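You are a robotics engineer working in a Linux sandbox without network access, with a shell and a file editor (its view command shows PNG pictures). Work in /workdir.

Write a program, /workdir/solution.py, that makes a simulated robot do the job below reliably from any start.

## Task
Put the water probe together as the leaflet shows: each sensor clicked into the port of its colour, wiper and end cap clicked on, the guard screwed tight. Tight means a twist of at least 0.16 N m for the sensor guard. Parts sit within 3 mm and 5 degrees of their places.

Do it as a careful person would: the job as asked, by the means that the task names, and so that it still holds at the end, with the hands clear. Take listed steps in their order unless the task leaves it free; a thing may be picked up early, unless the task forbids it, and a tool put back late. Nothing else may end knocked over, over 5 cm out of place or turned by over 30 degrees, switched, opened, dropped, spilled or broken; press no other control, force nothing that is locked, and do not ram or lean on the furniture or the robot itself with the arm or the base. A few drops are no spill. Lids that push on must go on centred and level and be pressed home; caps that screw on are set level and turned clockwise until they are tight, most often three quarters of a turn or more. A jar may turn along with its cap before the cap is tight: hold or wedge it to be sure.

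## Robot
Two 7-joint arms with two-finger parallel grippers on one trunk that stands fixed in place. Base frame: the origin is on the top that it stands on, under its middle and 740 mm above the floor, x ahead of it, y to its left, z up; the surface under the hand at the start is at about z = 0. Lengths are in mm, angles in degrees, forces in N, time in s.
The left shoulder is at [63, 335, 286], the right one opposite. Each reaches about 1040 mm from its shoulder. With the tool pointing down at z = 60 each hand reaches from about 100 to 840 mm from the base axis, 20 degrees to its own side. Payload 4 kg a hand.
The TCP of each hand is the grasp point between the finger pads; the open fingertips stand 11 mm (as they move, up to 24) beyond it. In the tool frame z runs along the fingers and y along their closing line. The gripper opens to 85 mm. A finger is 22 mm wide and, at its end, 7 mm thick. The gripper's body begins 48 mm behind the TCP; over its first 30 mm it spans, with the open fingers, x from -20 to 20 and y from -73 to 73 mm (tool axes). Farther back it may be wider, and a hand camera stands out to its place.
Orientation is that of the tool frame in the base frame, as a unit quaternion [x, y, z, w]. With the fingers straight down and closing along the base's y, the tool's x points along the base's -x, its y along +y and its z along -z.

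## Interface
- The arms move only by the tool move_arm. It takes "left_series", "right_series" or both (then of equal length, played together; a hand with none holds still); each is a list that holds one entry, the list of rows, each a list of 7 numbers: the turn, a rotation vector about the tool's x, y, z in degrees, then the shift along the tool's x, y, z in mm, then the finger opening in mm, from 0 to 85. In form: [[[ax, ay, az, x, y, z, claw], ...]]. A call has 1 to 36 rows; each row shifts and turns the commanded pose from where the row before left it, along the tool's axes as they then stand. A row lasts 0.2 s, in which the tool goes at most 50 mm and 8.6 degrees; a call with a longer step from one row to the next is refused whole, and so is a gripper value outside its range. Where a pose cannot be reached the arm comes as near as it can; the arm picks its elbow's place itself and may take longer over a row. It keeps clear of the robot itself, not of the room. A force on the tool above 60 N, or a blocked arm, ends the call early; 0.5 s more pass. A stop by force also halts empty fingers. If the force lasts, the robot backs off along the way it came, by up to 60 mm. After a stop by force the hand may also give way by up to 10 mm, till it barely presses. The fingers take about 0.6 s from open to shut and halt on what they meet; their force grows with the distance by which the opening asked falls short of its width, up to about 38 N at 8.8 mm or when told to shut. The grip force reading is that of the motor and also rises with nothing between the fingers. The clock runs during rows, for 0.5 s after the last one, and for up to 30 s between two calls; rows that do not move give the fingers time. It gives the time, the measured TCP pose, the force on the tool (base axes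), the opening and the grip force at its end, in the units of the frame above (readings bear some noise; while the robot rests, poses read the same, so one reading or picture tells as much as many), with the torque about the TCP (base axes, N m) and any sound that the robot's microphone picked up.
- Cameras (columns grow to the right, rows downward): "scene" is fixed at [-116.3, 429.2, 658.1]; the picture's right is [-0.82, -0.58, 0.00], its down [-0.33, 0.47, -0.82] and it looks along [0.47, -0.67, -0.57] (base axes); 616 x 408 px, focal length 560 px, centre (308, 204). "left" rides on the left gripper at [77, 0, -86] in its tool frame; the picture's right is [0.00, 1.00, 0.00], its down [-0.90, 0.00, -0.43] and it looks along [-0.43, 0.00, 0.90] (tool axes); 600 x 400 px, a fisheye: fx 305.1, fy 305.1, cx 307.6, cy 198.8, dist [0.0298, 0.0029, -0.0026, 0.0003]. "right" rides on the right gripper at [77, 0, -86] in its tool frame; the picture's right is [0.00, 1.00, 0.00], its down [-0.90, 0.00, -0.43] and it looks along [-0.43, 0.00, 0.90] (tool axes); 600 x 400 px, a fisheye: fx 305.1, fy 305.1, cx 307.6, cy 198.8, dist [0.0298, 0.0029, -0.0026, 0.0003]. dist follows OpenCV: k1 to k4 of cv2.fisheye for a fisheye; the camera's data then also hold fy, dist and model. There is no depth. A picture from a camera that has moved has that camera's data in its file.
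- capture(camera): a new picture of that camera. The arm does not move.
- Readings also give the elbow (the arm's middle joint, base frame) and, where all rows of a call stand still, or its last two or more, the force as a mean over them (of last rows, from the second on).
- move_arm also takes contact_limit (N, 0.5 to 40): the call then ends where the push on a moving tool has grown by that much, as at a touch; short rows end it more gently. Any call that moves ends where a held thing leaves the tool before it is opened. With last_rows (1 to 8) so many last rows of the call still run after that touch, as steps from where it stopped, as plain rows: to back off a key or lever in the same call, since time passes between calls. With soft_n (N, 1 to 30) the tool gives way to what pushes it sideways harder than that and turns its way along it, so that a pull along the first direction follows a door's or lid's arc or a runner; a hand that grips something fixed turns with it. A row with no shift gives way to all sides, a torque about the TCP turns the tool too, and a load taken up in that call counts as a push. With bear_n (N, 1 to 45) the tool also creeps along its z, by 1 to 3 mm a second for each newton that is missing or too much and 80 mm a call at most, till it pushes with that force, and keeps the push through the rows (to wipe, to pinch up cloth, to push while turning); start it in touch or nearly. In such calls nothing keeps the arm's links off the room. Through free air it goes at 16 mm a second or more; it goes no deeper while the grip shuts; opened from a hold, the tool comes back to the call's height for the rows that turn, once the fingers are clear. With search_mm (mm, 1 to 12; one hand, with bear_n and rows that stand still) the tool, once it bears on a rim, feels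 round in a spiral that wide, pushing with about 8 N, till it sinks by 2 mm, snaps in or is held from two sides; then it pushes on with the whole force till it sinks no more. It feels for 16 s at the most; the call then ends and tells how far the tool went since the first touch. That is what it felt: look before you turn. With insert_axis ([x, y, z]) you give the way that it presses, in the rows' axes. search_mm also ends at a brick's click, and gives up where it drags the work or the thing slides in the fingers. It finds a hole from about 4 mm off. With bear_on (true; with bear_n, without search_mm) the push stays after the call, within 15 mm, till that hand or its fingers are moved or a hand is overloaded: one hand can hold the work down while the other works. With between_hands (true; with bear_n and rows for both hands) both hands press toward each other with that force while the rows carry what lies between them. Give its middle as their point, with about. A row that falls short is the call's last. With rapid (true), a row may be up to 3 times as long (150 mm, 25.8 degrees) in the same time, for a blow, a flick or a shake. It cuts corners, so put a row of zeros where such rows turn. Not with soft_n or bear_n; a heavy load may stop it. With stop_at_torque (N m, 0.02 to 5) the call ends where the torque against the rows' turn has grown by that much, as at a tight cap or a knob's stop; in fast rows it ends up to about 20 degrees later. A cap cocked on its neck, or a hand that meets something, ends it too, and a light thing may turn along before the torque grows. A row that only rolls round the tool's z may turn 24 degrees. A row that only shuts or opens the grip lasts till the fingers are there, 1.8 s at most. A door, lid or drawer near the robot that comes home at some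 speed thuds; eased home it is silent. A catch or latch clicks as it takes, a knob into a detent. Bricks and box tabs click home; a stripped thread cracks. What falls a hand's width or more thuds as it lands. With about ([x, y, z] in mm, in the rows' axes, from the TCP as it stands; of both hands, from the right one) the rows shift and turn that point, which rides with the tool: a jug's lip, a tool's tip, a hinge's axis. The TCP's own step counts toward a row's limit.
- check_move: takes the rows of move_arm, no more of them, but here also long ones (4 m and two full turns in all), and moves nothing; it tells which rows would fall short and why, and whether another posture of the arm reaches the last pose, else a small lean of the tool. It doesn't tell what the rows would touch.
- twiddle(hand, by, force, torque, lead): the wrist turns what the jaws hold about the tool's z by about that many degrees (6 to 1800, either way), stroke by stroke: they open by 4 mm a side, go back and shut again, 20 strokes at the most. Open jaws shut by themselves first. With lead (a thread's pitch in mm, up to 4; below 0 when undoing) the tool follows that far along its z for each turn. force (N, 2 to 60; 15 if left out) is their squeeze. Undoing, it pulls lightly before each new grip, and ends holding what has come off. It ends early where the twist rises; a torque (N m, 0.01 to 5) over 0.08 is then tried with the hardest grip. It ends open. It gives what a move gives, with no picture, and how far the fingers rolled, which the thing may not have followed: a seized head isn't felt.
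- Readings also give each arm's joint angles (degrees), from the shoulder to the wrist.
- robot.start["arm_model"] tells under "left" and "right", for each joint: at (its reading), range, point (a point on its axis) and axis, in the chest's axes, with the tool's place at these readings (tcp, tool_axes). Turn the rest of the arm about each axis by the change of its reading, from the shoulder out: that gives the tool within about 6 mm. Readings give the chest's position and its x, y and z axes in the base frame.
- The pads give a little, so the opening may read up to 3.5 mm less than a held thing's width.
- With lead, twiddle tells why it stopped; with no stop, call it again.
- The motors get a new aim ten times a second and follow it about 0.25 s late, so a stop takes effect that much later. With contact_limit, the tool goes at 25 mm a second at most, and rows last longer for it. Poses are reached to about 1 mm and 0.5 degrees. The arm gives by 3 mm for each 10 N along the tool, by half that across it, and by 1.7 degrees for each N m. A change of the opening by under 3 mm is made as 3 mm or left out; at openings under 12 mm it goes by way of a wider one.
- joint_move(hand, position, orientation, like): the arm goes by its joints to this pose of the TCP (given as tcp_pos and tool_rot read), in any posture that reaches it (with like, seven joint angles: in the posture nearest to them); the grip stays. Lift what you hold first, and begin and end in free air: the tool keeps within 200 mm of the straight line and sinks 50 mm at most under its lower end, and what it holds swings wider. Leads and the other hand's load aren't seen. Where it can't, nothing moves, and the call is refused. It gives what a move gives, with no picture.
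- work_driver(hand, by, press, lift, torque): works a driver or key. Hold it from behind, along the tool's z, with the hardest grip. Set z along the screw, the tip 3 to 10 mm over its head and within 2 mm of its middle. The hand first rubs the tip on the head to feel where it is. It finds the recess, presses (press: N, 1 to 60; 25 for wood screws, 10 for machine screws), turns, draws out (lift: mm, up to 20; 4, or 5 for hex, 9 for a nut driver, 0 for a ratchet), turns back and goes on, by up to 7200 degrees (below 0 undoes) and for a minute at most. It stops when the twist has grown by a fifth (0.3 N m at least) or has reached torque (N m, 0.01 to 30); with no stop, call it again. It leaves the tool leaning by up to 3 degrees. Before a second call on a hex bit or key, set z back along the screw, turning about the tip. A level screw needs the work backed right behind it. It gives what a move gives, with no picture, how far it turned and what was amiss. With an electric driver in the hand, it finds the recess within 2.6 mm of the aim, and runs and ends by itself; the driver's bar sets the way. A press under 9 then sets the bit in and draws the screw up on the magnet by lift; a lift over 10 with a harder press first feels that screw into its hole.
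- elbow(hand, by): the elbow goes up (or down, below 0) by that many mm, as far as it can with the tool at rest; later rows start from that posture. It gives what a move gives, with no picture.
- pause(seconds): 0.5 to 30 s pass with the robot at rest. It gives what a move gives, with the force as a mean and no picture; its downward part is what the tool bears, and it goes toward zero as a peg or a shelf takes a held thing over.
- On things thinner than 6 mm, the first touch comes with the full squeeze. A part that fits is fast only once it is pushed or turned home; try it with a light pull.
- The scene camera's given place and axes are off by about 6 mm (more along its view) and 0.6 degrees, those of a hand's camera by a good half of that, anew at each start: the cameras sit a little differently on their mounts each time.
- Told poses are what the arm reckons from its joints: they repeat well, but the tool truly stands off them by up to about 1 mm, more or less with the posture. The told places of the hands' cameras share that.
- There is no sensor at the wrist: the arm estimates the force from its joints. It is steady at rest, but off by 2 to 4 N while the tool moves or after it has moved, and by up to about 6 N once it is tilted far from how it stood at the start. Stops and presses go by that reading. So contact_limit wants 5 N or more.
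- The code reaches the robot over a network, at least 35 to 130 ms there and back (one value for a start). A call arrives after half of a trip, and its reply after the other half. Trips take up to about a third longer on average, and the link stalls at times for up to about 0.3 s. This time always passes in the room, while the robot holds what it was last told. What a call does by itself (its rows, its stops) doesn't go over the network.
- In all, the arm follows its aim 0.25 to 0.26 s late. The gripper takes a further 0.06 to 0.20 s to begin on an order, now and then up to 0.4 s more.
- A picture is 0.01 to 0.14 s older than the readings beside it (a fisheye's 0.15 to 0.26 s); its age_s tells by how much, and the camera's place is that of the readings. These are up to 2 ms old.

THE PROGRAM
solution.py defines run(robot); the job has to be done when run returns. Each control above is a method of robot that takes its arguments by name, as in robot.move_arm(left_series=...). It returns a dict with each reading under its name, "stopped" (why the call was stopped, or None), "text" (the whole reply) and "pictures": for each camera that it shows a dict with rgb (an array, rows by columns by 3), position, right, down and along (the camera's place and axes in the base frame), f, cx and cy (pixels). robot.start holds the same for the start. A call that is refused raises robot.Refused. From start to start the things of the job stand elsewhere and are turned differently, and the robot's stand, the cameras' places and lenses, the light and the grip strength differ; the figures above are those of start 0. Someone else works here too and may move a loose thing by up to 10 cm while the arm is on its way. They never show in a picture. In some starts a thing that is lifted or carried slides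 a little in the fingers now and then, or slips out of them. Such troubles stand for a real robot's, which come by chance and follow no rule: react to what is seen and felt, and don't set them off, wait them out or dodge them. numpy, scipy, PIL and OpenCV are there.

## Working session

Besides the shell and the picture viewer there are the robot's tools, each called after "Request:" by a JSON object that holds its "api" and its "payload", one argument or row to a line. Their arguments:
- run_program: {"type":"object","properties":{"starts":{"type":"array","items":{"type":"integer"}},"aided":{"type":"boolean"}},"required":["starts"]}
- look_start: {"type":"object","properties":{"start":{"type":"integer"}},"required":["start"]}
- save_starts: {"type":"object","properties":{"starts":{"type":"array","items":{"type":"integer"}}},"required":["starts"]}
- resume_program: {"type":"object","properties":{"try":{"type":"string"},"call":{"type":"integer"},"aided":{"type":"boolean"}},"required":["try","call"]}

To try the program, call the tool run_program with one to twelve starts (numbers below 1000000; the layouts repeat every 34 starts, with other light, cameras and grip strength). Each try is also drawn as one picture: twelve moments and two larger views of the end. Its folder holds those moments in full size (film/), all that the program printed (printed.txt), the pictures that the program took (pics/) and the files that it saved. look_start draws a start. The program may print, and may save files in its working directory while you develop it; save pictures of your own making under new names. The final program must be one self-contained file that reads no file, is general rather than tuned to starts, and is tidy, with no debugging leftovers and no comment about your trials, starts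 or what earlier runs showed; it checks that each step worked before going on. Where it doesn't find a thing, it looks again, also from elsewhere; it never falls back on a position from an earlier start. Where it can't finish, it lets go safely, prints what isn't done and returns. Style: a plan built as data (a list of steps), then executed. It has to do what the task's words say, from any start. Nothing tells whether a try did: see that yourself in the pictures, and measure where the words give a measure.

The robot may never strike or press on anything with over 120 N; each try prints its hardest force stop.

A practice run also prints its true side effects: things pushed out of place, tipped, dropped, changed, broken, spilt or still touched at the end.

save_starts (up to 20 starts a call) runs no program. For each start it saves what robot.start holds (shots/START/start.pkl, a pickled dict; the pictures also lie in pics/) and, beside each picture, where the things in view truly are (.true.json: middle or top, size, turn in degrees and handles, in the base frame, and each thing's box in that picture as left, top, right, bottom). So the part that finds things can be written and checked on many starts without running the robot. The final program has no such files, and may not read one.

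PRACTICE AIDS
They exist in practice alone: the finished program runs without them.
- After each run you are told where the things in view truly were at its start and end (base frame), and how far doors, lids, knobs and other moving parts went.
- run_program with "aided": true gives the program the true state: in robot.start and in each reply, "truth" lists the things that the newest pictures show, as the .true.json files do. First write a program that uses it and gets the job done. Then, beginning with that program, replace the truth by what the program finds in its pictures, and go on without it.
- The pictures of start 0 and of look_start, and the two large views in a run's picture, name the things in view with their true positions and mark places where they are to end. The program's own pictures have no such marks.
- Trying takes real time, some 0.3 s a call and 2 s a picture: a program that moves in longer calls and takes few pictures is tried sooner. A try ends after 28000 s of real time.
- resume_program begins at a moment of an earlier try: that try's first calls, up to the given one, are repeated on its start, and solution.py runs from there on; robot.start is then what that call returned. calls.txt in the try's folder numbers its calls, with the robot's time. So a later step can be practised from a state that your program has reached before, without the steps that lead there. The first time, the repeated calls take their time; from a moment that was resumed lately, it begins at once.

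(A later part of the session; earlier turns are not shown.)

Request:
{"api": "run_program", "payload": {
  "starts": [1,2,4,7,8,10,11,14,15,16,17,25],
  "aided": true
}}

```text
start 1: the program ran to its end; ended at 728 s after 337 calls; force stops 0; side effects: none; picture: runs/032_start1/film.png
truly, at the start (base frame, mm): blue sensor middle [212.0, 380.0, 40.0], turned -90.0 degrees; red sensor middle [212.0, 290.0, 43.0], turned -90.0 degrees; yellow sensor middle [212.0, 335.0, 44.0], turned -90.0 degrees; green sensor middle [212.0, 425.0, 44.0], turned -90.0 degrees; wiper middle [302.0, 352.0, 16.0], turned 93.0 degrees; sensor guard middle [215.0, -1.0, 37.0], turned -90.0 degrees; end cap middle [343.0, 101.0, 17.0], turned 135.0 degrees; water probe leaflet middle [493.0, 222.0, 143.0], turned -93.0 degrees; probe body middle [272.0, 230.0, 46.0], turned -90.0 degrees; grey work board middle [287.0, 230.0, 11.0], turned -90.0 degrees
truly, at the end (base frame, mm): blue sensor middle [284.0, 242.0, 101.0], turned -14.0 degrees; red sensor middle [284.0, 217.0, 104.0], turned -89.0 degrees; yellow sensor middle [259.0, 242.0, 105.0], turned -150.0 degrees; green sensor middle [259.0, 217.0, 105.0], turned -75.0 degrees; wiper middle [271.0, 229.0, 113.0], turned 77.0 degrees; sensor guard middle [271.0, 229.0, 118.0], turned 43.0 degrees; end cap middle [271.0, 229.0, 168.0], turned 120.0 degrees
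Done: find the probe and its parts.
Done: click in the red sensor.
Done: click in the blue sensor.
Done: click in the green sensor.
Done: click in the yellow sensor.
Done: click in the wiper.
Done: screw the guard tight.
Done: click on the end cap.
Done: take the hands clear.
The probe is put together.

start 2: the program ran to its end; ended at 1212 s after 605 calls; force stops 0; side effects: wp body tipped; pressed on wall corridor with the arm or base; picture: runs/032_start2/film.png
truly, at the start (base frame, mm): blue sensor middle [162.0, 330.0, 40.0], turned -90.0 degrees; red sensor middle [162.0, 240.0, 43.0], turned -90.0 degrees; yellow sensor middle [162.0, 285.0, 44.0], turned -90.0 degrees; green sensor middle [162.0, 375.0, 44.0], turned -90.0 degrees; wiper middle [235.0, 317.0, 16.0], turned 109.0 degrees; sensor guard middle [175.0, 60.0, 37.0], turned -178.0 degrees; end cap middle [273.0, 40.0, 17.0], turned 63.0 degrees; water probe leaflet middle [440.0, 271.0, 143.0], turned -94.0 degrees; probe body middle [222.0, 180.0, 46.0], turned -90.0 degrees; grey work board middle [237.0, 180.0, 11.0], turned -90.0 degrees
truly, at the end (base frame, mm): blue sensor middle [141.0, 134.0, 54.0], turned -68.0 degrees; red sensor middle [149.0, 114.0, 41.0], turned -60.0 degrees; yellow sensor middle [135.0, 145.0, 32.0], turned -64.0 degrees; green sensor middle [145.0, 126.0, 19.0], turned 120.0 degrees; wiper middle [134.0, 126.0, 35.0], turned -64.0 degrees; sensor guard middle [126.0, 122.0, 34.0], turned -67.0 degrees; end cap middle [289.0, 47.0, 17.0], turned 59.0 degrees; probe body middle [195.0, 155.0, 43.0], turned -60.0 degrees; water probe leaflet middle [442.0, 271.0, 144.0], turned -94.0 degrees; grey work board middle [263.0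, 189.0, 11.0], turned -94.0 degrees
Done: find the probe and its parts.
Done: click in the red sensor.
Done: click in the blue sensor.
Done: click in the green sensor.
Done: click in the yellow sensor.
Done: click in the wiper.
Setback, trying to screw the guard tight: the guard is not screwed home.
Setback, trying to screw the guard tight: the probe was not where it had been.
Setback, trying to screw the guard tight: the probe was not where it had been.
Setback, trying to screw the guard tight: the probe was not where it had been.
Setback, trying to screw the guard tight: the probe was not where it had been.
Setback, trying to screw the guard tight: the probe was not where it had been.
Not done: screw the guard tight; click on the end cap; take the hands clear.

start 4: the program ran to its end; ended at 908 s after 462 calls; force stops 0; side effects: none; picture: runs/032_start4/film.png
truly, at the start (base frame, mm): blue sensor middle [212.0, 180.0, 40.0], turned -90.0 degrees; red sensor middle [212.0, 90.0, 43.0], turned -90.0 degrees; yellow sensor middle [212.0, 135.0, 44.0], turned -90.0 degrees; green sensor middle [212.0, 225.0, 44.0], turned -90.0 degrees; wiper middle [295.0, 259.0, 12.0], turned 137.0 degrees; sensor guard middle [171.0, -188.0, 35.0], turned 180.0 degrees; end cap middle [366.0, -158.0, 17.0], turned 165.0 degrees; water probe leaflet middle [502.0, -74.0, 143.0], turned -91.0 degrees; probe body middle [272.0, 30.0, 46.0], turned -90.0 degrees; grey work board middle [287.0, 30.0, 11.0], turned -90.0 degrees
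truly, at the end (base frame, mm): blue sensor middle [286.0, 44.0, 101.0], turned -106.0 degrees; red sensor middle [285.0, 19.0, 104.0], turned -107.0 degrees; yellow sensor middle [261.0, 44.0, 105.0], turned -108.0 degrees; green sensor middle [260.0, 19.0, 105.0], turned 179.0 degrees; wiper middle [273.0, 32.0, 113.0], turned 74.0 degrees; sensor guard middle [273.0, 32.0, 118.0], turned 110.0 degrees; end cap middle [273.0, 32.0, 168.0], turned -136.0 degrees
Done: find the probe and its parts.
Done: click in the red sensor.
Done: click in the blue sensor.
Done: click in the green sensor.
Done: click in the yellow sensor.
Setback, trying to click in the wiper: the left arm does not reach there.
Done: click in the wiper.
Setback, trying to screw the guard tight: the part is not in the fingers.
Done: screw the guard tight.
Done: click on the end cap.
Done: take the hands clear.
The probe is put together.

start 7: the program ran to its end; ended at 765 s after 354 calls; force stops 0; side effects: none; picture: runs/032_start7/film.png
truly, at the start (base frame, mm): blue sensor middle [212.0, 280.0, 40.0], turned -90.0 degrees; red sensor middle [212.0, 190.0, 43.0], turned -90.0 degrees; yellow sensor middle [212.0, 235.0, 44.0], turned -90.0 degrees; green sensor middle [212.0, 325.0, 44.0], turned -90.0 degrees; wiper middle [321.0, 219.0, 16.0], turned -17.0 degrees; sensor guard middle [241.0, 21.0, 37.0], turned -146.0 degrees; end cap middle [357.0, 78.0, 17.0], turned -147.0 degrees; water probe leaflet middle [493.0, 170.0, 143.0], turned -89.0 degrees; probe body middle [272.0, 130.0, 46.0], turned -90.0 degrees; grey work board middle [287.0, 130.0, 11.0], turned -90.0 degrees
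truly, at the end (base frame, mm): blue sensor middle [282.0, 143.0, 101.0], turned -18.0 degrees; red sensor middle [281.0, 118.0, 104.0], turned -107.0 degrees; yellow sensor middle [257.0, 144.0, 105.0], turned 43.0 degrees; green sensor middle [256.0, 119.0, 105.0], turned 103.0 degrees; wiper middle [269.0, 131.0, 113.0], turned -65.0 degrees; sensor guard middle [269.0, 131.0, 118.0], turned 180.0 degrees; end cap middle [269.0, 131.0, 168.0], turned -137.0 degrees
Done: find the probe and its parts.
Done: click in the red sensor.
Done: click in the blue sensor.
Done: click in the green sensor.
Done: click in the yellow sensor.
Done: click in the wiper.
Done: screw the guard tight.
Done: click on the end cap.
Done: take the hands clear.
The probe is put together.

start 8: the program ran to its end; ended at 801 s after 360 calls; force stops 0; side effects: none; picture: runs/032_start8/film.png
truly, at the start (base frame, mm): blue sensor middle [212.0, 380.0, 40.0], turned -90.0 degrees; red sensor middle [212.0, 290.0, 43.0], turned -90.0 degrees; yellow sensor middle [212.0, 335.0, 44.0], turned -90.0 degrees; green sensor middle [212.0, 425.0, 44.0], turned -90.0 degrees; wiper middle [275.0, 302.0, 16.0], turned -159.0 degrees; sensor guard middle [254.0, 151.0, 37.0], turned -120.0 degrees; end cap middle [363.0, 101.0, 17.0], turned 5.0 degrees; water probe leaflet middle [494.0, 218.0, 143.0], turned -90.0 degrees; probe body middle [272.0, 230.0, 46.0], turned -90.0 degrees; grey work board middle [287.0, 230.0, 11.0], turned -90.0 degrees
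truly, at the end (base frame, mm): blue sensor middle [284.0, 242.0, 101.0], turned -15.0 degrees; red sensor middle [284.0, 217.0, 104.0], turned -90.0 degrees; yellow sensor middle [259.0, 243.0, 105.0], turned -150.0 degrees; green sensor middle [259.0, 218.0, 105.0], turned -76.0 degrees; sensor guard middle [272.0, 230.0, 118.0], turned -115.0 degrees; end cap middle [272.0, 230.0, 168.0], turned 49.0 degrees
Done: find the probe and its parts.
Done: click in the red sensor.
Done: click in the blue sensor.
Done: click in the green sensor.
Done: click in the yellow sensor.
Done: click in the wiper.
Done: screw the guard tight.
Done: click on the end cap.
Done: take the hands clear.
The probe is put together.

start 10: the program ran to its end; ended at 870 s after 409 calls; force stops 0; side effects: none; picture: runs/032_start10/film.png
truly, at the start (base frame, mm): blue sensor middle [212.0, -20.0, 40.0], turned -90.0 degrees; red sensor middle [212.0, -110.0, 43.0], turned -90.0 degrees; yellow sensor middle [212.0, -65.0, 44.0], turned -90.0 degrees; green sensor middle [212.0, 25.0, 44.0], turned -90.0 degrees; wiper middle [307.0, 75.0, 12.0], turned -13.0 degrees; sensor guard middle [260.0, -425.0, 35.0], turned -90.0 degrees; end cap middle [324.0, -258.0, 17.0], turned -81.0 degrees; water probe leaflet middle [498.0, -165.0, 143.0], turned -92.0 degrees; probe body middle [272.0, -170.0, 46.0], turned -90.0 degrees
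truly, at the end (base frame, mm): blue sensor middle [288.0, -158.0, 101.0], turned -80.0 degrees; red sensor middle [286.0, -183.0, 104.0], turned -94.0 degrees; yellow sensor middle [263.0, -156.0, 105.0], turned -154.0 degrees; green sensor middle [261.0, -181.0, 105.0], turned -94.0 degrees; wiper middle [275.0, -170.0, 113.0], turned 95.0 degrees; sensor guard middle [275.0, -170.0, 118.0], turned 138.0 degrees; end cap middle [275.0, -170.0, 168.0], turned -90.0 degrees
Done: find the probe and its parts.
Done: click in the red sensor.
Done: click in the blue sensor.
Done: click in the green sensor.
Done: click in the yellow sensor.
Setback, trying to click in the wiper: something is in the way to the wiper.
Setback, trying to click in the wiper: something is in the way to the wiper.
Done: click in the wiper.
Done: screw the guard tight.
Done: click on the end cap.
Done: take the hands clear.
The probe is put together.

start 11: the program ran to its end; ended at 702 s after 337 calls; force stops 0; side effects: none; picture: runs/032_start11/film.png
truly, at the start (base frame, mm): blue sensor middle [212.0, -20.0, 40.0], turned -90.0 degrees; red sensor middle [212.0, -110.0, 43.0], turned -90.0 degrees; yellow sensor middle [212.0, -65.0, 44.0], turned -90.0 degrees; green sensor middle [212.0, 25.0, 44.0], turned -90.0 degrees; wiper middle [261.0, -233.0, 16.0], turned -143.0 degrees; sensor guard middle [300.0, -385.0, 37.0], turned -130.0 degrees; end cap middle [363.0, -231.0, 17.0], turned -32.0 degrees; water probe leaflet middle [494.0, -170.0, 143.0], turned -90.0 degrees; probe body middle [272.0, -170.0, 46.0], turned -90.0 degrees; grey work board middle [287.0, -170.0, 11.0], turned -90.0 degrees
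truly, at the end (base frame, mm): blue sensor middle [285.0, -157.0, 101.0], turned -91.0 degrees; red sensor middle [285.0, -182.0, 104.0], turned -89.0 degrees; yellow sensor middle [260.0, -158.0, 105.0], turned -148.0 degrees; green sensor middle [260.0, -183.0, 105.0], turned 121.0 degrees; wiper middle [272.0, -170.0, 113.0], turned -62.0 degrees; sensor guard middle [272.0, -170.0, 118.0], turned 44.0 degrees; end cap middle [272.0, -170.0, 168.0], turned -17.0 degrees
Done: find the probe and its parts.
Done: click in the red sensor.
Done: click in the blue sensor.
Done: click in the green sensor.
Done: click in the yellow sensor.
Done: click in the wiper.
Done: screw the guard tight.
Done: click on the end cap.
Done: take the hands clear.
The probe is put together.

start 14: the program ran to its end; ended at 673 s after 335 calls; force stops 0; side effects: none; picture: runs/032_start14/film.png
truly, at the start (base frame, mm): blue sensor middle [212.0, 180.0, 40.0], turned -90.0 degrees; red sensor middle [212.0, 90.0, 43.0], turned -90.0 degrees; yellow sensor middle [212.0, 135.0, 44.0], turned -90.0 degrees; green sensor middle [212.0, 225.0, 44.0], turned -90.0 degrees; wiper middle [298.0, 265.0, 13.0], turned 66.0 degrees; sensor guard middle [195.0, -148.0, 37.0], turned -180.0 degrees; end cap middle [360.0, 103.0, 17.0], turned 150.0 degrees; water probe leaflet middle [494.0, 30.0, 143.0], turned -90.0 degrees; probe body middle [272.0, 30.0, 46.0], turned -90.0 degrees; grey work board middle [287.0, 30.0, 11.0], turned -90.0 degrees
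truly, at the end (base frame, mm): blue sensor middle [284.0, 43.0, 101.0], turned -103.0 degrees; red sensor middle [284.0, 18.0, 104.0], turned -105.0 degrees; yellow sensor middle [259.0, 43.0, 105.0], turned -104.0 degrees; green sensor middle [259.0, 18.0, 105.0], turned -180.0 degrees; wiper middle [272.0, 31.0, 113.0], turned -91.0 degrees; sensor guard middle [272.0, 31.0, 118.0], turned -91.0 degrees; end cap middle [272.0, 31.0, 168.0], turned 150.0 degrees
Done: find the probe and its parts.
Done: click in the red sensor.
Done: click in the blue sensor.
Done: click in the green sensor.
Done: click in the yellow sensor.
Done: click in the wiper.
Done: screw the guard tight.
Done: click on the end cap.
Done: take the hands clear.
The probe is put together.

start 15: the program ran to its end; ended at 750 s after 362 calls; force stops 0; side effects: none; picture: runs/032_start15/film.png
truly, at the start (base frame, mm): blue sensor middle [212.0, -20.0, 40.0], turned -90.0 degrees; red sensor middle [212.0, -110.0, 43.0], turned -90.0 degrees; yellow sensor middle [212.0, -65.0, 44.0], turned -90.0 degrees; green sensor middle [212.0, 25.0, 44.0], turned -90.0 degrees; wiper middle [187.0, -225.0, 12.0], turned 177.0 degrees; sensor guard middle [318.0, -401.0, 37.0], turned -90.0 degrees; end cap middle [353.0, -293.0, 17.0], turned 142.0 degrees; water probe leaflet middle [493.0, -196.0, 143.0], turned -92.0 degrees; probe body middle [272.0, -170.0, 46.0], turned -90.0 degrees; grey work board middle [287.0, -170.0, 11.0], turned -90.0 degrees
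truly, at the end (base frame, mm): blue sensor middle [286.0, -159.0, 101.0], turned 59.0 degrees; red sensor middle [285.0, -184.0, 104.0], turned -83.0 degrees; yellow sensor middle [261.0, -159.0, 105.0], turned 29.0 degrees; wiper middle [273.0, -171.0, 113.0], turned 131.0 degrees; sensor guard middle [273.0, -171.0, 118.0], turned -68.0 degrees; end cap middle [273.0, -171.0, 168.0], turned 157.0 degrees
Done: find the probe and its parts.
Done: click in the red sensor.
Done: click in the blue sensor.
Done: click in the green sensor.
Done: click in the yellow sensor.
Done: click in the wiper.
Done: screw the guard tight.
Setback, trying to click on the end cap: the end cap is no longer where it was.
Done: click on the end cap.
Done: take the hands clear.
The probe is put together.

start 16: the program ran to its end; ended at 672 s after 323 calls; force stops 0; side effects: none; picture: runs/032_start16/film.png
truly, at the start (base frame, mm): blue sensor middle [212.0, 280.0, 40.0], turned -90.0 degrees; red sensor middle [212.0, 190.0, 43.0], turned -90.0 degrees; yellow sensor middle [212.0, 235.0, 44.0], turned -90.0 degrees; green sensor middle [212.0, 325.0, 44.0], turned -90.0 degrees; wiper middle [297.0, 75.0, 16.0], turned -121.0 degrees; sensor guard middle [184.0, -71.0, 37.0], turned 180.0 degrees; end cap middle [348.0, 224.0, 17.0], turned 110.0 degrees; water probe leaflet middle [496.0, 196.0, 143.0], turned -93.0 degrees; probe body middle [272.0, 130.0, 46.0], turned -90.0 degrees; grey work board middle [287.0, 130.0, 11.0], turned -90.0 degrees
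truly, at the end (base frame, mm): blue sensor middle [288.0, 141.0, 101.0], turned -22.0 degrees; red sensor middle [285.0, 116.0, 104.0], turned -112.0 degrees; yellow sensor middle [263.0, 144.0, 105.0], turned -94.0 degrees; green sensor middle [260.0, 119.0, 105.0], turned 99.0 degrees; wiper middle [274.0, 130.0, 113.0], turned 80.0 degrees; sensor guard middle [274.0, 130.0, 118.0], turned -144.0 degrees; end cap middle [274.0, 130.0, 168.0], turned 101.0 degrees
Done: find the probe and its parts.
Done: click in the red sensor.
Done: click in the blue sensor.
Done: click in the green sensor.
Done: click in the yellow sensor.
Done: click in the wiper.
Done: screw the guard tight.
Done: click on the end cap.
Done: take the hands clear.
The probe is put together.

start 17: the program ran to its end; ended at 724 s after 338 calls; force stops 0; side effects: none; picture: runs/032_start17/film.png
truly, at the start (base frame, mm): blue sensor middle [212.0, 380.0, 40.0], turned -90.0 degrees; red sensor middle [212.0, 290.0, 43.0], turned -90.0 degrees; yellow sensor middle [212.0, 335.0, 44.0], turned -90.0 degrees; green sensor middle [212.0, 425.0, 44.0], turned -90.0 degrees; wiper middle [295.0, 390.0, 16.0], turned 127.0 degrees; sensor guard middle [206.0, 48.0, 37.0], turned 180.0 degrees; end cap middle [323.0, 61.0, 17.0], turned 46.0 degrees; water probe leaflet middle [486.0, 222.0, 143.0], turned -87.0 degrees; probe body middle [272.0, 230.0, 46.0], turned -90.0 degrees; grey work board middle [287.0, 230.0, 11.0], turned -90.0 degrees
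truly, at the end (base frame, mm): blue sensor middle [284.0, 243.0, 101.0], turned -13.0 degrees; red sensor middle [285.0, 218.0, 104.0], turned -88.0 degrees; green sensor middle [260.0, 217.0, 105.0], turned -73.0 degrees; wiper middle [272.0, 230.0, 113.0], turned 62.0 degrees; sensor guard middle [272.0, 230.0, 118.0], turned -178.0 degrees; end cap middle [272.0, 230.0, 168.0], turned 108.0 degrees
Done: find the probe and its parts.
Done: click in the red sensor.
Done: click in the blue sensor.
Done: click in the green sensor.
Done: click in the yellow sensor.
Done: click in the wiper.
Done: screw the guard tight.
Done: click on the end cap.
Done: take the hands clear.
The probe is put together.

start 25: the program ran to its end; ended at 638 s after 321 calls; force stops 0; side effects: none; picture: runs/032_start25/film.png
truly, at the start (base frame, mm): blue sensor middle [212.0, 180.0, 40.0], turned -90.0 degrees; red sensor middle [212.0, 90.0, 43.0], turned -90.0 degrees; yellow sensor middle [212.0, 135.0, 44.0], turned -90.0 degrees; green sensor middle [212.0, 225.0, 44.0], turned -90.0 degrees; wiper middle [299.0, 152.0, 16.0], turned 98.0 degrees; sensor guard middle [224.0, -223.0, 35.0], turned -90.0 degrees; end cap middle [368.0, 48.0, 17.0], turned 143.0 degrees; water probe leaflet middle [501.0, 39.0, 143.0], turned -91.0 degrees; probe body middle [272.0, 30.0, 46.0], turned -90.0 degrees; grey work board middle [287.0, 30.0, 11.0], turned -90.0 degrees
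truly, at the end (base frame, mm): blue sensor middle [284.0, 43.0, 101.0], turned 107.0 degrees; red sensor middle [285.0, 18.0, 104.0], turned -104.0 degrees; yellow sensor middle [259.0, 42.0, 105.0], turned -178.0 degrees; green sensor middle [260.0, 17.0, 105.0], turned -164.0 degrees; wiper middle [272.0, 30.0, 113.0], turned -62.0 degrees; sensor guard middle [272.0, 30.0, 118.0], turned -70.0 degrees; end cap middle [272.0, 30.0, 168.0], turned 143.0 degrees
Done: find the probe and its parts.
Done: click in the red sensor.
Done: click in the blue sensor.
Done: click in the green sensor.
Done: click in the yellow sensor.
Done: click in the wiper.
Done: screw the guard tight.
Done: click on the end cap.
Done: take the hands clear.
The probe is put together.
```

```bash
cd /workdir; awk '/STEP screw the guard/{f=1} f{print} /SETBACK/&&f{exit}' runs/032_start2/log.txt | grep -v "view " | cut -c1-215 | tail -62
```

```text
  #278 544s r move_ {'contact_limit': 6} p[222.6 166.9 172.4] z[-0.09, 0.93, -0.35] F[-0.1  0.7  2. ] w57.4 g43.2 q[  33   45  -19  137 -135   61   10]  stopped in row 31 (right hand): the force on the tool changed 
  #279 546s r move_ {'contact_limit': 6} p[222.6 167.2 172.4] z[-0.1, 0.93, -0.35] F[-0.4  0.5  1.5] w57.4 g43.6 q[  33   45  -19  137 -135   61   10]  stopped in row 3 (right hand): the force on the tool changed by
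>> lowered (0, 0) 6.86 foot off [-0.5 -0.9] TRUE [222.0, 180.0, 130.0] tilt 1 yaw -54.0 [cpu 102]
  #280 547s r move_  p[222.6 167.1 172.3] z[-0.09, 0.93, -0.35] F[-0.3  1.   0.7] w82.5 g0.0 q[  33   45  -19  137 -135   61   10]   
  #281 549s r move_  p[227.8 115.7 192. ] z[-0.09, 0.93, -0.35] F[-1.2  1.1 -1.6] w82.5 g0.0 q[  26   41  -17  143 -127   62    9]   
  #282 552s r joint  p[224.2  64.7 229.9] z[-0.29, 0.92, -0.27] F[-0.3  1.9 -0.2] w82.5 g0.0 q[ 18  36  -7 139 -95  70  13] dq 1  
  #283 555s r joint  p[196.2 -41.6 233.3] z[-0.51, 0.79, -0.34] F[-0.9  1.1 -0.4] w82.5 g0.1 q[ 11  32   4 135 -62  78  16] dq 2  
  #284 557s r joint  p[ 216.  -177.4  302.8] z[-0.43, 0.54, -0.72] F[-0.8  0.5 -0.4] w82.5 g0.1 q[  1   4   4 120 -31  88  15] dq 1  
  #285 559s r joint  p[ 199.8 -360.9  400.3] z[0.01, 0.0, -1.0] F[-0.1  0.2 -1.3] w82.5 g0.1 q[-11 -24   1 107   0  97  12] dq 2  
  #286 562s l joint  p[238.4 179.  256.8] z[-0.21, 0.0, -0.98] F[ 0.4 -1.8  0.8] w84.9 g0.1 q[-78 -26 -80 115 -26  84   7] dq 1  
  #288 565s l joint  p[197.4 203.7 287.6] z[-0.21, 0.21, -0.96] F[-0.1 -2.5 -1.1] w84.9 g0.1 q[-42   0 -82 113   1  84  33] dq 2  
  #289 568s l joint  p[231.9 148.4 253.8] z[-0.0, 0.3, -0.96] F[-2.6 -3.4  1.6] w84.9 g0.0 q[ -2  24 -79 111  26  83  61] dq 1  
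>> fit77 rest guard s=0.58 c[222.5 179.2 129.6] tilt 0.4 head 172.9 foot moved [ 0.3 -0.2  5.6] err [ 0.5 -0.8 -0.4] T1/-54 v[59, 60]
  #291 569s l move_  p[231.8 148.7 254. ] z[-0.0, 0.29, -0.96] F[-2.6 -3.3  1.8] w84.9 g0.0 q[ -2  24 -79 111  26  83  61]   
  #292 571s l joint  p[222.6 179.4 221.9] z[0.0, -0.0, -1.0] F[ 0.  -0.9 -0.7] w84.9 g0.0 q[-10  -7 -46 128  -6  57  66] dq 2  
>> fit78 rest guard s=0.66 c[222.6 179.6 129.7] tilt 0.9 head 164.0 foot moved [0.5 0.3 0. ] err [ 0.6 -0.4 -0.3] T1/-54 v[61]
  #294 574s l move_ {'contact_limit': 6} p[221.7 178.7 177. ] z[0.0, -0.0, -1.0] F[-1.3 -4.1  2. ] w84.9 g0.1 q[ -8   1 -50 134   1  45  56]   
  #295 576s l move_  p[221.8 178.8 177.2] z[0.0, -0.0, -1.0] F[-1.5 -4.   2.4] w58.0 g43.0 q[ -8   1 -50 134   1  45  56]   
>> guard stands at 12.04 [cpu 104]
  #296 577s l move_  p[221.7 178.9 180.4] z[0.0, -0.0, -1.0] F[-1.  -2.9  1.3] w58.0 g43.5 q[ -8   0 -50 133   0  46  57]   
>> fit79 held guard s=0.47 c[222.5 180.3 133.3] tilt 0.9 head -174.3 foot moved [1.1 0.7 0.3] err [0.5 0.3 0.3] T0/-54 v[62]
  #298 578s l move_ {'contact_limit': 6} p[221.9 177.7 181.7] z[-0.01, 0.0, -1.0] F[ 0.2 -1.5  0.5] w58.0 g43.8 q[ -8   1 -50 133   1  47  56]   
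  #299 579s l move_ {'contact_limit': 6} p[220.6 177.7 181.3] z[0.0, -0.0, -1.0] F[ 0.7 -1.1 -0.1] w58.0 g44.1 q[ -8   0 -50 133   0  46  57]   
  #300 580s l move_ {'contact_limit': 6} p[221.7 177.3 181.3] z[0.0, -0.0, -1.0] F[ 0.3 -1.7 -0.3] w58.0 g44.1 q[ -8   0 -50 133   0  46  56]   
  #301 581s l move_ {'contact_limit': 6} p[222.  177.8 178. ] z[0.0, 0.0, -1.0] F[ 0.1 -1.5 -1.1] w58.0 g44.3 q[ -7   1 -50 134   2  46  55]  stopped in row 4 (left hand): the force on the tool changed by as much as
  #302 582s l move_ {'contact_limit': 6} p[221.8 177.3 177.2] z[0.0, 0.0, -1.0] F[-0.2 -0.9 -0.9] w58.0 g43.7 q[ -7   1 -50 134   2  46  54]  stopped in row 3 (left hand): the force on the tool changed by as much as
>> neck 11.78 TRUE [222.0, 179.0, 130.0] tilt 1 yaw -54.0 [cpu 104]
  #303 599s l move_ {'bear_n': 8, 'search_mm': 4, 'insert_axis': [0.0030396838728772206, 0.0025997296281186754, 0.9999920008319136]} p[223.1 176.1 176. ] z[-0.01, 0.01, -1.0] F[-0.4 -1.4  9.5] w58.0 g44.6 q[ -5   3 
>> neck searched 10.59 TRUE [223.0, 178.0, 129.0] tilt 3 yaw -52.0 [cpu 104]
  #304 601s l move_ {'bear_n': 6, 'stop_at_torque': 0.3} p[223.  177.6 174.3] z[-0.01, 0.0, -1.0] F[ 1.2 -2.4 -2. ] w57.4 g41.2 q[ -6   3 -50 134   3  45  74]  stopped in row 5 (left hand): the torque grew by the am
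>> neck turned 8.88 TRUE [223.0, 179.0, 128.0] tilt 1 yaw -66.0 [cpu 104]
  #305 602s l move_  p[222.9 177.6 174.3] z[-0.0, 0.0, -1.0] F[ 1.2 -2.6 -1.6] w82.5 g0.0 q[ -6   3 -50 134   3  45  74]   
  #306 604s l move_  p[222.9 177.2 229.9] z[-0.0, 0.0, -1.0] F[ 1.2 -4.1 -2.5] w82.5 g0.0 q[ -8  -7 -45 126  -6  59  86]   
  #307 606s l move_  p[222.9 177.1 229.9] z[-0.01, 0.0, -1.0] F[ 1.  -4.5 -2.3] w85.2 g0.1 q[ -8  -7 -45 126  -6  59  86]   
  #308 608s l joint  p[214.6 165.5 256.8] z[0.11, 0.19, -0.98] F[ 0.2 -2.1  0.2] w85.2 g0.0 q[ -4  -4 -60 120   8  68  60] dq 5  
  #310 611s l joint  p[205.9 195.6 252.7] z[-0.1, 0.07, -0.99] F[-0.1 -1.8 -0.7] w85.2 g0.1 q[-25 -10 -56 122  -8  71   2] dq 4  
  #311 615s l joint  p[230.2 192.6 257. ] z[-0.1, -0.18, -0.98] F[ 2.6 -0.5 -0.5] w85.2 g0.0 q[-51 -16 -55 124 -25  73 -53] dq 3  
>> fit80 rest guard s=0.58 c[223.8 181.  123.1] tilt 2.8 head -112.0 foot moved [ 2.1  3.9 -0.9] err [ 0.8  1.  -0.9] T0/-66 v[63, 64]
  #313 616s l move_  p[230.1 192.6 257. ] z[-0.1, -0.18, -0.98] F[ 2.6 -0.6 -0.6] w85.2 g0.1 q[-51 -16 -55 124 -25  73 -53]   
  #314 618s l joint  p[222.9 179.1 214.7] z[-0.0, 0.0, -1.0] F[ 0.1 -2.5 -1.4] w85.2 g0.0 q[-33 -10 -64 128 -10  56 -61] dq 1  
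>> fit81 rest guard s=0.53 c[223.3 179.6 123. ] tilt 2.1 head -124.0 foot moved [-0.3 -2.1 -0. ] err [ 0.3 -0.4 -1. ] T0/-66 v[65]
  #316 621s l move_ {'contact_limit': 6} p[222.2 178.3 169.9] z[-0.01, 0.0, -1.0] F[-0.3 -3.1 -0.8] w85.2 g0.0 q[-25   7 -71 134   9  44 -89]   
  #317 622s l move_  p[221.7 178.9 169.6] z[0.0, -0.0, -1.0] F[-0.6 -2.2 -0.4] w56.7 g43.5 q[-26   6 -72 134   9  44 -88]   
>> guard stands at 6.09 [cpu 106]
  #318 624s l move_ {'bear_n': 6, 'stop_at_torque': 0.3} p[222.  178.7 169.5] z[-0.0, 0.01, -1.0] F[-1.1  0.5  5.6] w56.7 g43.5 q[-30  12 -81 134  17  46 -59]   
  #319 635s l twidd {'by': 360, 'force': 30, 'torque': 0.3, 'lead': 2.0} p[218.8 178.1 167.1] z[-0.02, -0.0, -1.0] F[ 8.4  1.4 15.7] w57.4 g43.7 q[  -2   77 -128  134   52  104  129]  the arm was blocked (upper arm 
>> twiddled the arm was blocked (upper arm on something outside); the commanded pose is now the measured one 263.0 TRUE [219.0, 180.0, 122.0] tilt 0 yaw -13.0 TRUE [219.0, 180.0, 46.0] tilt 0 yaw -89.0 [cpu 106]
  #320 640s l twidd {'by': 360, 'force': 30, 'torque': 0.3, 'lead': 2.0} p[251.8 200.6 182.8] z[0.11, 0.0, -0.99] F[ 0.  -2.7 -6.9] w56.7 g43.9 q[  -2   77 -135  136   50  114  150]  the arm was blocked (upper arm o
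>> twiddled the arm was blocked (upper arm on something outside); the commanded pose is now the measured one 9.0 TRUE [258.0, 202.0, 138.0] tilt 7 yaw -37.0 TRUE [267.0, 202.0, 62.0] tilt 7 yaw -94.0 [cpu 106]
  #321 646s l twidd {'by': 360, 'force': 30, 'torque': 0.3, 'lead': 2.0} p[251.7 201.2 182.5] z[0.12, 0.0, -0.99] F[ 2.1 -3.3 -2.2] w70.7 g0.6 q[  -2   77 -135  136   50  114  150]  the arm was blocked (upper arm on
>> twiddled the arm was blocked (upper arm on something outside); the commanded pose is now the measured one 0.0 TRUE [261.0, 196.0, 137.0] tilt 6 yaw -37.0 TRUE [268.0, 200.0, 61.0] tilt 6 yaw -93.0 [cpu 106]
  #322 650s l twidd {'by': 360, 'force': 30, 'torque': 0.3, 'lead': 2.0} p[229.7 186.9 167.9] z[0.04, -0.01, -1.0] F[-0.2 -1.4  0.1] w0.0 g35.4 q[  -2   77 -131  136   52  108  154]  the arm was blocked; the command
>> twiddled the arm was blocked; the commanded pose is now the measured one 0.0 TRUE [126.0, 122.0, 34.0] tilt 96 yaw -67.0 TRUE [195.0, 155.0, 43.0] tilt 96 yaw -60.0 [cpu 106]
  #323 654s l twidd {'by': 360, 'force': 30, 'torque': 0.3, 'lead': 2.0} p[203.4 171.7 152.6] z[-0.05, -0.02, -1.0] F[-0.3 -2.  -1.5] w0.0 g35.6 q[  -1   77 -125  137   54  100  161]  the arm was blocked; the comman
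>> twiddled the arm was blocked; the commanded pose is now the measured one 0.0 TRUE [126.0, 122.0, 34.0] tilt 96 yaw -67.0 TRUE [195.0, 155.0, 43.0] tilt 96 yaw -60.0 [cpu 106]
  #324 657s l twidd {'by': 360, 'force': 30, 'torque': 0.3, 'lead': 2.0} p[177.9 163.9 140.9] z[-0.13, -0.01, -0.99] F[ 0.5 -2.1 -0.3] w0.0 g35.5 q[  -1   77 -121  137   54   93  166]  the arm was blocked; the comma
>> twiddled the arm was blocked; the commanded pose is now the measured one 0.0 TRUE [126.0, 122.0, 34.0] tilt 96 yaw -67.0 TRUE [195.0, 155.0, 43.0] tilt 96 yaw -60.0 [cpu 106]
  #325 662s l twidd {'by': 360, 'force': 30, 'torque': 0.3, 'lead': 2.0} p[149.4 155.6 131.7] z[-0.24, -0.01, -0.97] F[ 1.6 -1.6 -0.3] w0.0 g34.9 q[  -1   76 -116  137   54   86  171]  the arm was blocked; the comma
>> twiddled the arm was blocked; the commanded pose is now the measured one 0.0 TRUE [126.0, 122.0, 34.0] tilt 96 yaw -67.0 TRUE [195.0, 155.0, 43.0] tilt 96 yaw -60.0 [cpu 106]
  #326 665s l move_  p[131.  151.6 126.9] z[-0.3, -0.0, -0.95] F[1.4 0.7 0.5] w82.5 g0.1 q[  -1   76 -113  137   53   81  175]   {'the left upper arm leant on something, up to 321 N': '', 'hardest press of base, tru
  #327 666s l move_  p[143.1 156.5 182.2] z[-0.29, -0.02, -0.96] F[-0.9 -1.5 -0.1] w82.5 g0.1 q[  -1   76 -125  132   45   92  170]   {'the left upper arm leant on something, up to 219 N': '', 'hardest press of base
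>> SETBACK the guard is not screwed home [cpu 106]
```

View /workdir/runs/032_start2/film.png

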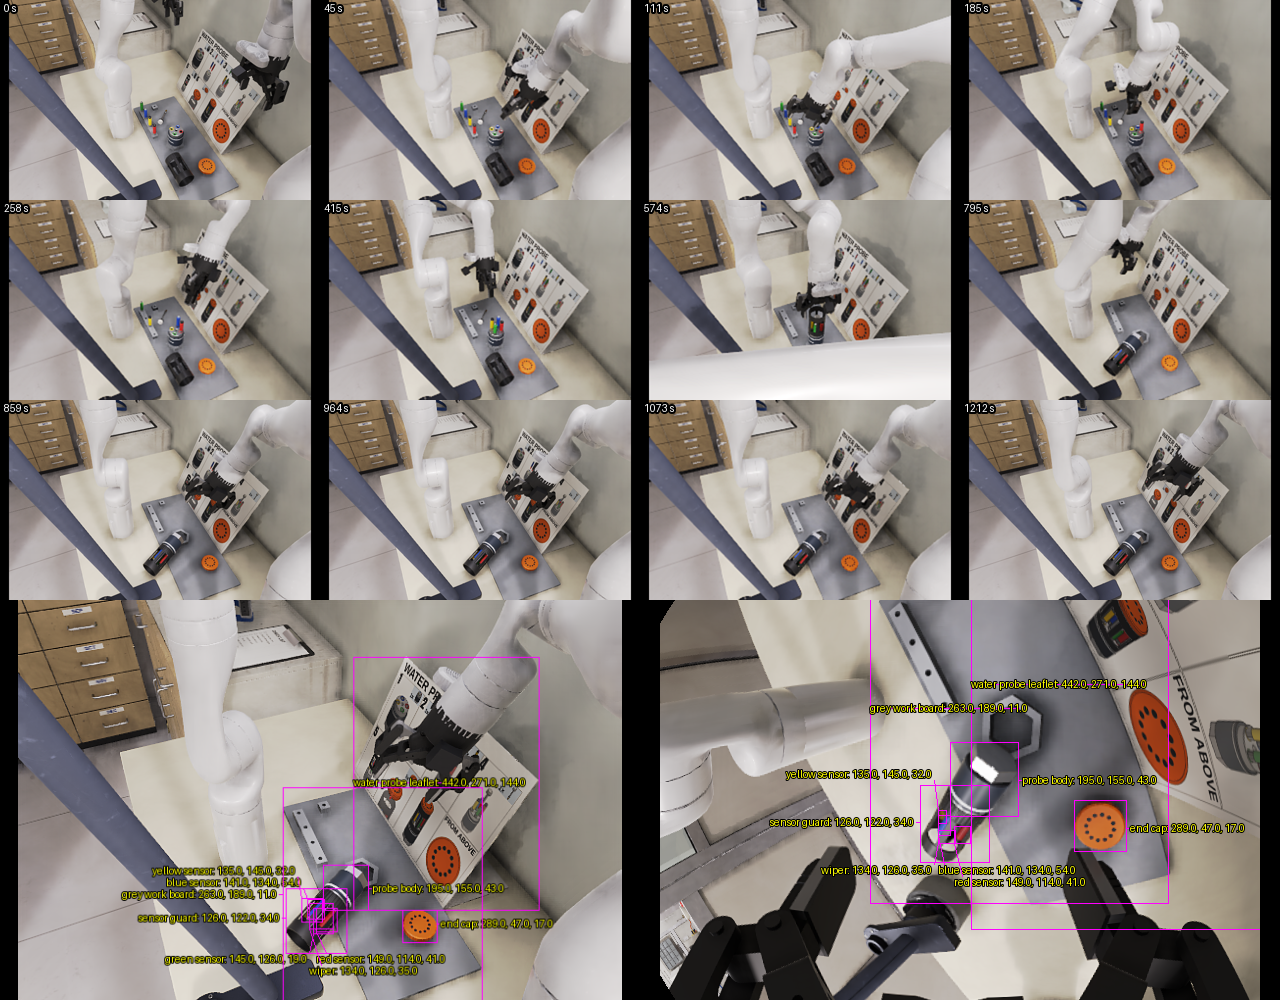

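```bash
cd /workdir; for r in runs/032* runs/031*; do echo "$r $(grep -m1 'probe  s' $r/log.txt | grep -o 'c\[[^]]*\]')"; grep -E -B1 " twidd" $r/log.txt | grep "^  #" | head -6 | sed -E 's/^ *#[0-9]+ [0-9]+s (.) .*q\[([^]]*)\] *(.{0,12}).*/\1 \2 \3/' | tr -s ' ' | tr '\n' '|'; grep ">> twiddled" $r/log.txt | head -5| sed -E 's/.* ([-0-9.]+) TRUE.*TRUE.*/\1/' | tr '\n' ' '; echo; done
```

```text
runs/032_start1 c[271.8 228.5  83.3]
l -104 -6 -120 132 -8 45 101 |l -90 -9 -104 133 -12 45 106 {'fingers ro|l -91 -10 -104 133 -14 45 109 {'fingers ro|l -85 -28 -81 133 -35 56 50 the twist at|l -85 -26 -84 133 -33 55 54 the twist at|360.0 360.0 327.0 2.0 
runs/032_start10 c[ 271.8 -170.9   83.3]
l 45 45 -42 76 30 70 130 |l 42 47 -48 77 34 71 127 {'fingers ro|l 42 48 -48 76 35 72 127 {'fingers ro|l 57 40 -17 77 12 65 14 the twist at|l 56 40 -19 77 13 66 20 the twist at|360.0 360.0 277.0 2.0 
runs/032_start11 c[ 270.9 -171.6   83.2]
r 39 6 3 129 -1 45 -147 |r 36 6 0 130 0 44 -148 {'fingers ro|r 36 6 -2 130 0 44 -149 {'fingers ro|r 26 7 -11 129 2 44 -62 the twist at|r 27 7 -11 129 2 44 -68 the twist at|360.0 360.0 328.0 2.0 
runs/032_start14 c[271.7  29.8  83.2]
r 60 24 1 104 0 53 -47 |r 60 24 2 104 -1 52 -47 {'fingers ro|r 61 23 2 105 -1 52 -47 {'fingers ro|r 74 24 20 105 -10 52 -121 the twist at|r 76 24 22 105 -10 53 -129 the twist at|360.0 360.0 292.0 2.0 
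runs/032_start15 c[ 271.2 -170.7   83.3]
r -3 10 -44 128 10 45 -16 |r 8 9 -32 128 6 45 -12 {'fingers ro|r 13 8 -25 129 3 44 -8 {'fingers ro|r 25 7 -11 130 0 43 -92 the twist at|r 26 7 -10 130 0 43 -98 the twist at|360.0 360.0 298.0 2.0 
runs/032_start16 c[272.6 129.2  83.3]
l 73 10 34 126 -8 46 -34 |l 23 11 -23 125 6 45 129 {'fingers ro|l -13 29 -76 124 35 54 96 {'fingers ro|l -9 24 -68 124 29 51 71 the twist at|l -11 25 -70 124 30 51 77 the twist at|360.0 360.0 307.0 2.0 
runs/032_start17 c[272.6 229.1  83.2]
l 99 4 80 135 -6 44 -79 |l 45 2 21 135 -1 43 92 {'fingers ro|l 30 2 5 135 0 43 92 {'fingers ro|l 24 3 -1 135 1 42 -1 the twist at|l 24 3 -2 134 0 42 6 the twist at|360.0 360.0 299.0 2.0 
runs/032_start2 c[222.7 178.9  83.1]
l -30 12 -81 134 17 46 -59 |l -2 77 -128 134 52 104 129 the arm was |l -2 77 -135 136 50 114 150 the arm was |l -2 77 -135 136 50 114 150 the arm was |l -2 77 -131 136 52 108 154 the arm was |l -1 77 -125 137 54 100 161 the arm was |263.0 9.0 0.0 0.0 0.0 
runs/032_start25 c[271.6  30.2  83.3]
r 45 25 -20 104 11 53 62 |r 70 24 14 104 -8 53 -100 {'fingers ro|r 67 24 12 104 -7 53 -101 {'fingers ro|r 52 25 -9 103 4 53 -22 the twist at|r 54 25 -7 103 3 53 -30 the twist at|360.0 360.0 309.0 2.0 
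runs/032_start4 c[272.6  30.5  83. ]
l 34 20 -26 112 12 50 12 |l 5 45 -81 112 48 69 154 {'fingers ro|l 6 44 -80 112 49 68 154 {'fingers ro|l 15 29 -57 113 32 55 77 the twist at|l 13 30 -59 113 33 55 84 the twist at|360.0 360.0 298.0 2.0 
runs/032_start7 c[271.6 129.4  83.3]
r 53 35 -20 86 13 61 -42 |r 65 34 -1 86 1 60 -31 {'fingers ro|r 65 34 -1 86 1 60 -31 {'fingers ro|r 68 34 5 86 -2 60 -51 the twist at|r 69 34 6 86 -4 60 -56 the twist at|360.0 360.0 235.0 2.0 
runs/032_start8 c[272.6 228.9  83.1]
l 77 1 55 135 -2 44 -10 |l 50 2 26 135 -1 44 -12 {'fingers ro|l 34 2 9 135 0 43 -14 {'fingers ro|l 24 2 -2 135 1 43 70 the twist at|l 23 2 -3 134 1 43 79 the twist at|360.0 360.0 312.0 2.0 
runs/031_start12 c[ 272.7 -169.9   83.2]
r -25 32 -87 127 -141 -58 26 |r 4 9 -38 128 -172 -46 -116 {'fingers ro|r 8 9 -33 128 -174 -45 -114 {'fingers ro|r -3 11 -46 128 -170 -45 -30 the twist at|r -2 11 -44 128 -170 -45 -37 the twist at|360.0 360.0 329.0 2.0 
runs/031_start24 c[ 272.3 -170.4   83.4]
r -24 23 -77 128 29 51 79 |r 17 8 -22 129 4 44 -71 {'fingers ro|r 21 7 -17 130 2 43 -69 {'fingers ro|r 13 8 -26 129 5 43 19 the twist at|r 14 8 -24 130 4 43 11 the twist at|360.0 360.0 303.0 2.0 
runs/031_start25 c[270.8  30.4  83.3]
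l 8 36 -70 112 40 62 130 |l 8 37 -70 112 40 62 129 {'fingers ro|l 10 36 -69 112 40 61 129 {'fingers ro|l 22 25 -45 112 24 52 57 the twist at|l 21 25 -47 112 25 52 64 the twist at|360.0 360.0 306.0 2.0 
runs/031_start27 c[271.4  29.7  83.3]
l 29 22 -34 112 16 51 32 |l 5 48 -84 112 51 71 175 {'fingers ro|l 5 48 -84 112 52 71 175 {'fingers ro|l 12 32 -61 112 34 56 105 the twist at|l 11 33 -63 112 35 57 111 the twist at|360.0 360.0 327.0 2.0 
runs/031_start29 c[ 272.1 -170.8   83.3]
r 88 6 57 132 -8 45 50 |r 109 22 92 132 -28 52 -103 {'fingers ro|r 108 25 93 132 -31 54 -99 {'fingers ro|r 106 19 86 132 -25 50 -74 the twist at|r 107 21 89 132 -27 50 -80 the twist at|360.0 360.0 301.0 2.0 
runs/031_start32 c[ 273.6 -173.    83.3]
r 43 6 7 130 -1 45 -149 |r 39 6 2 130 0 44 -151 {'fingers ro|r 37 6 0 130 0 44 -151 {'fingers ro|r 28 7 -10 129 3 44 -69 the twist at|r 29 7 -9 129 2 44 -76 the twist at|360.0 360.0 322.0 2.0 
```

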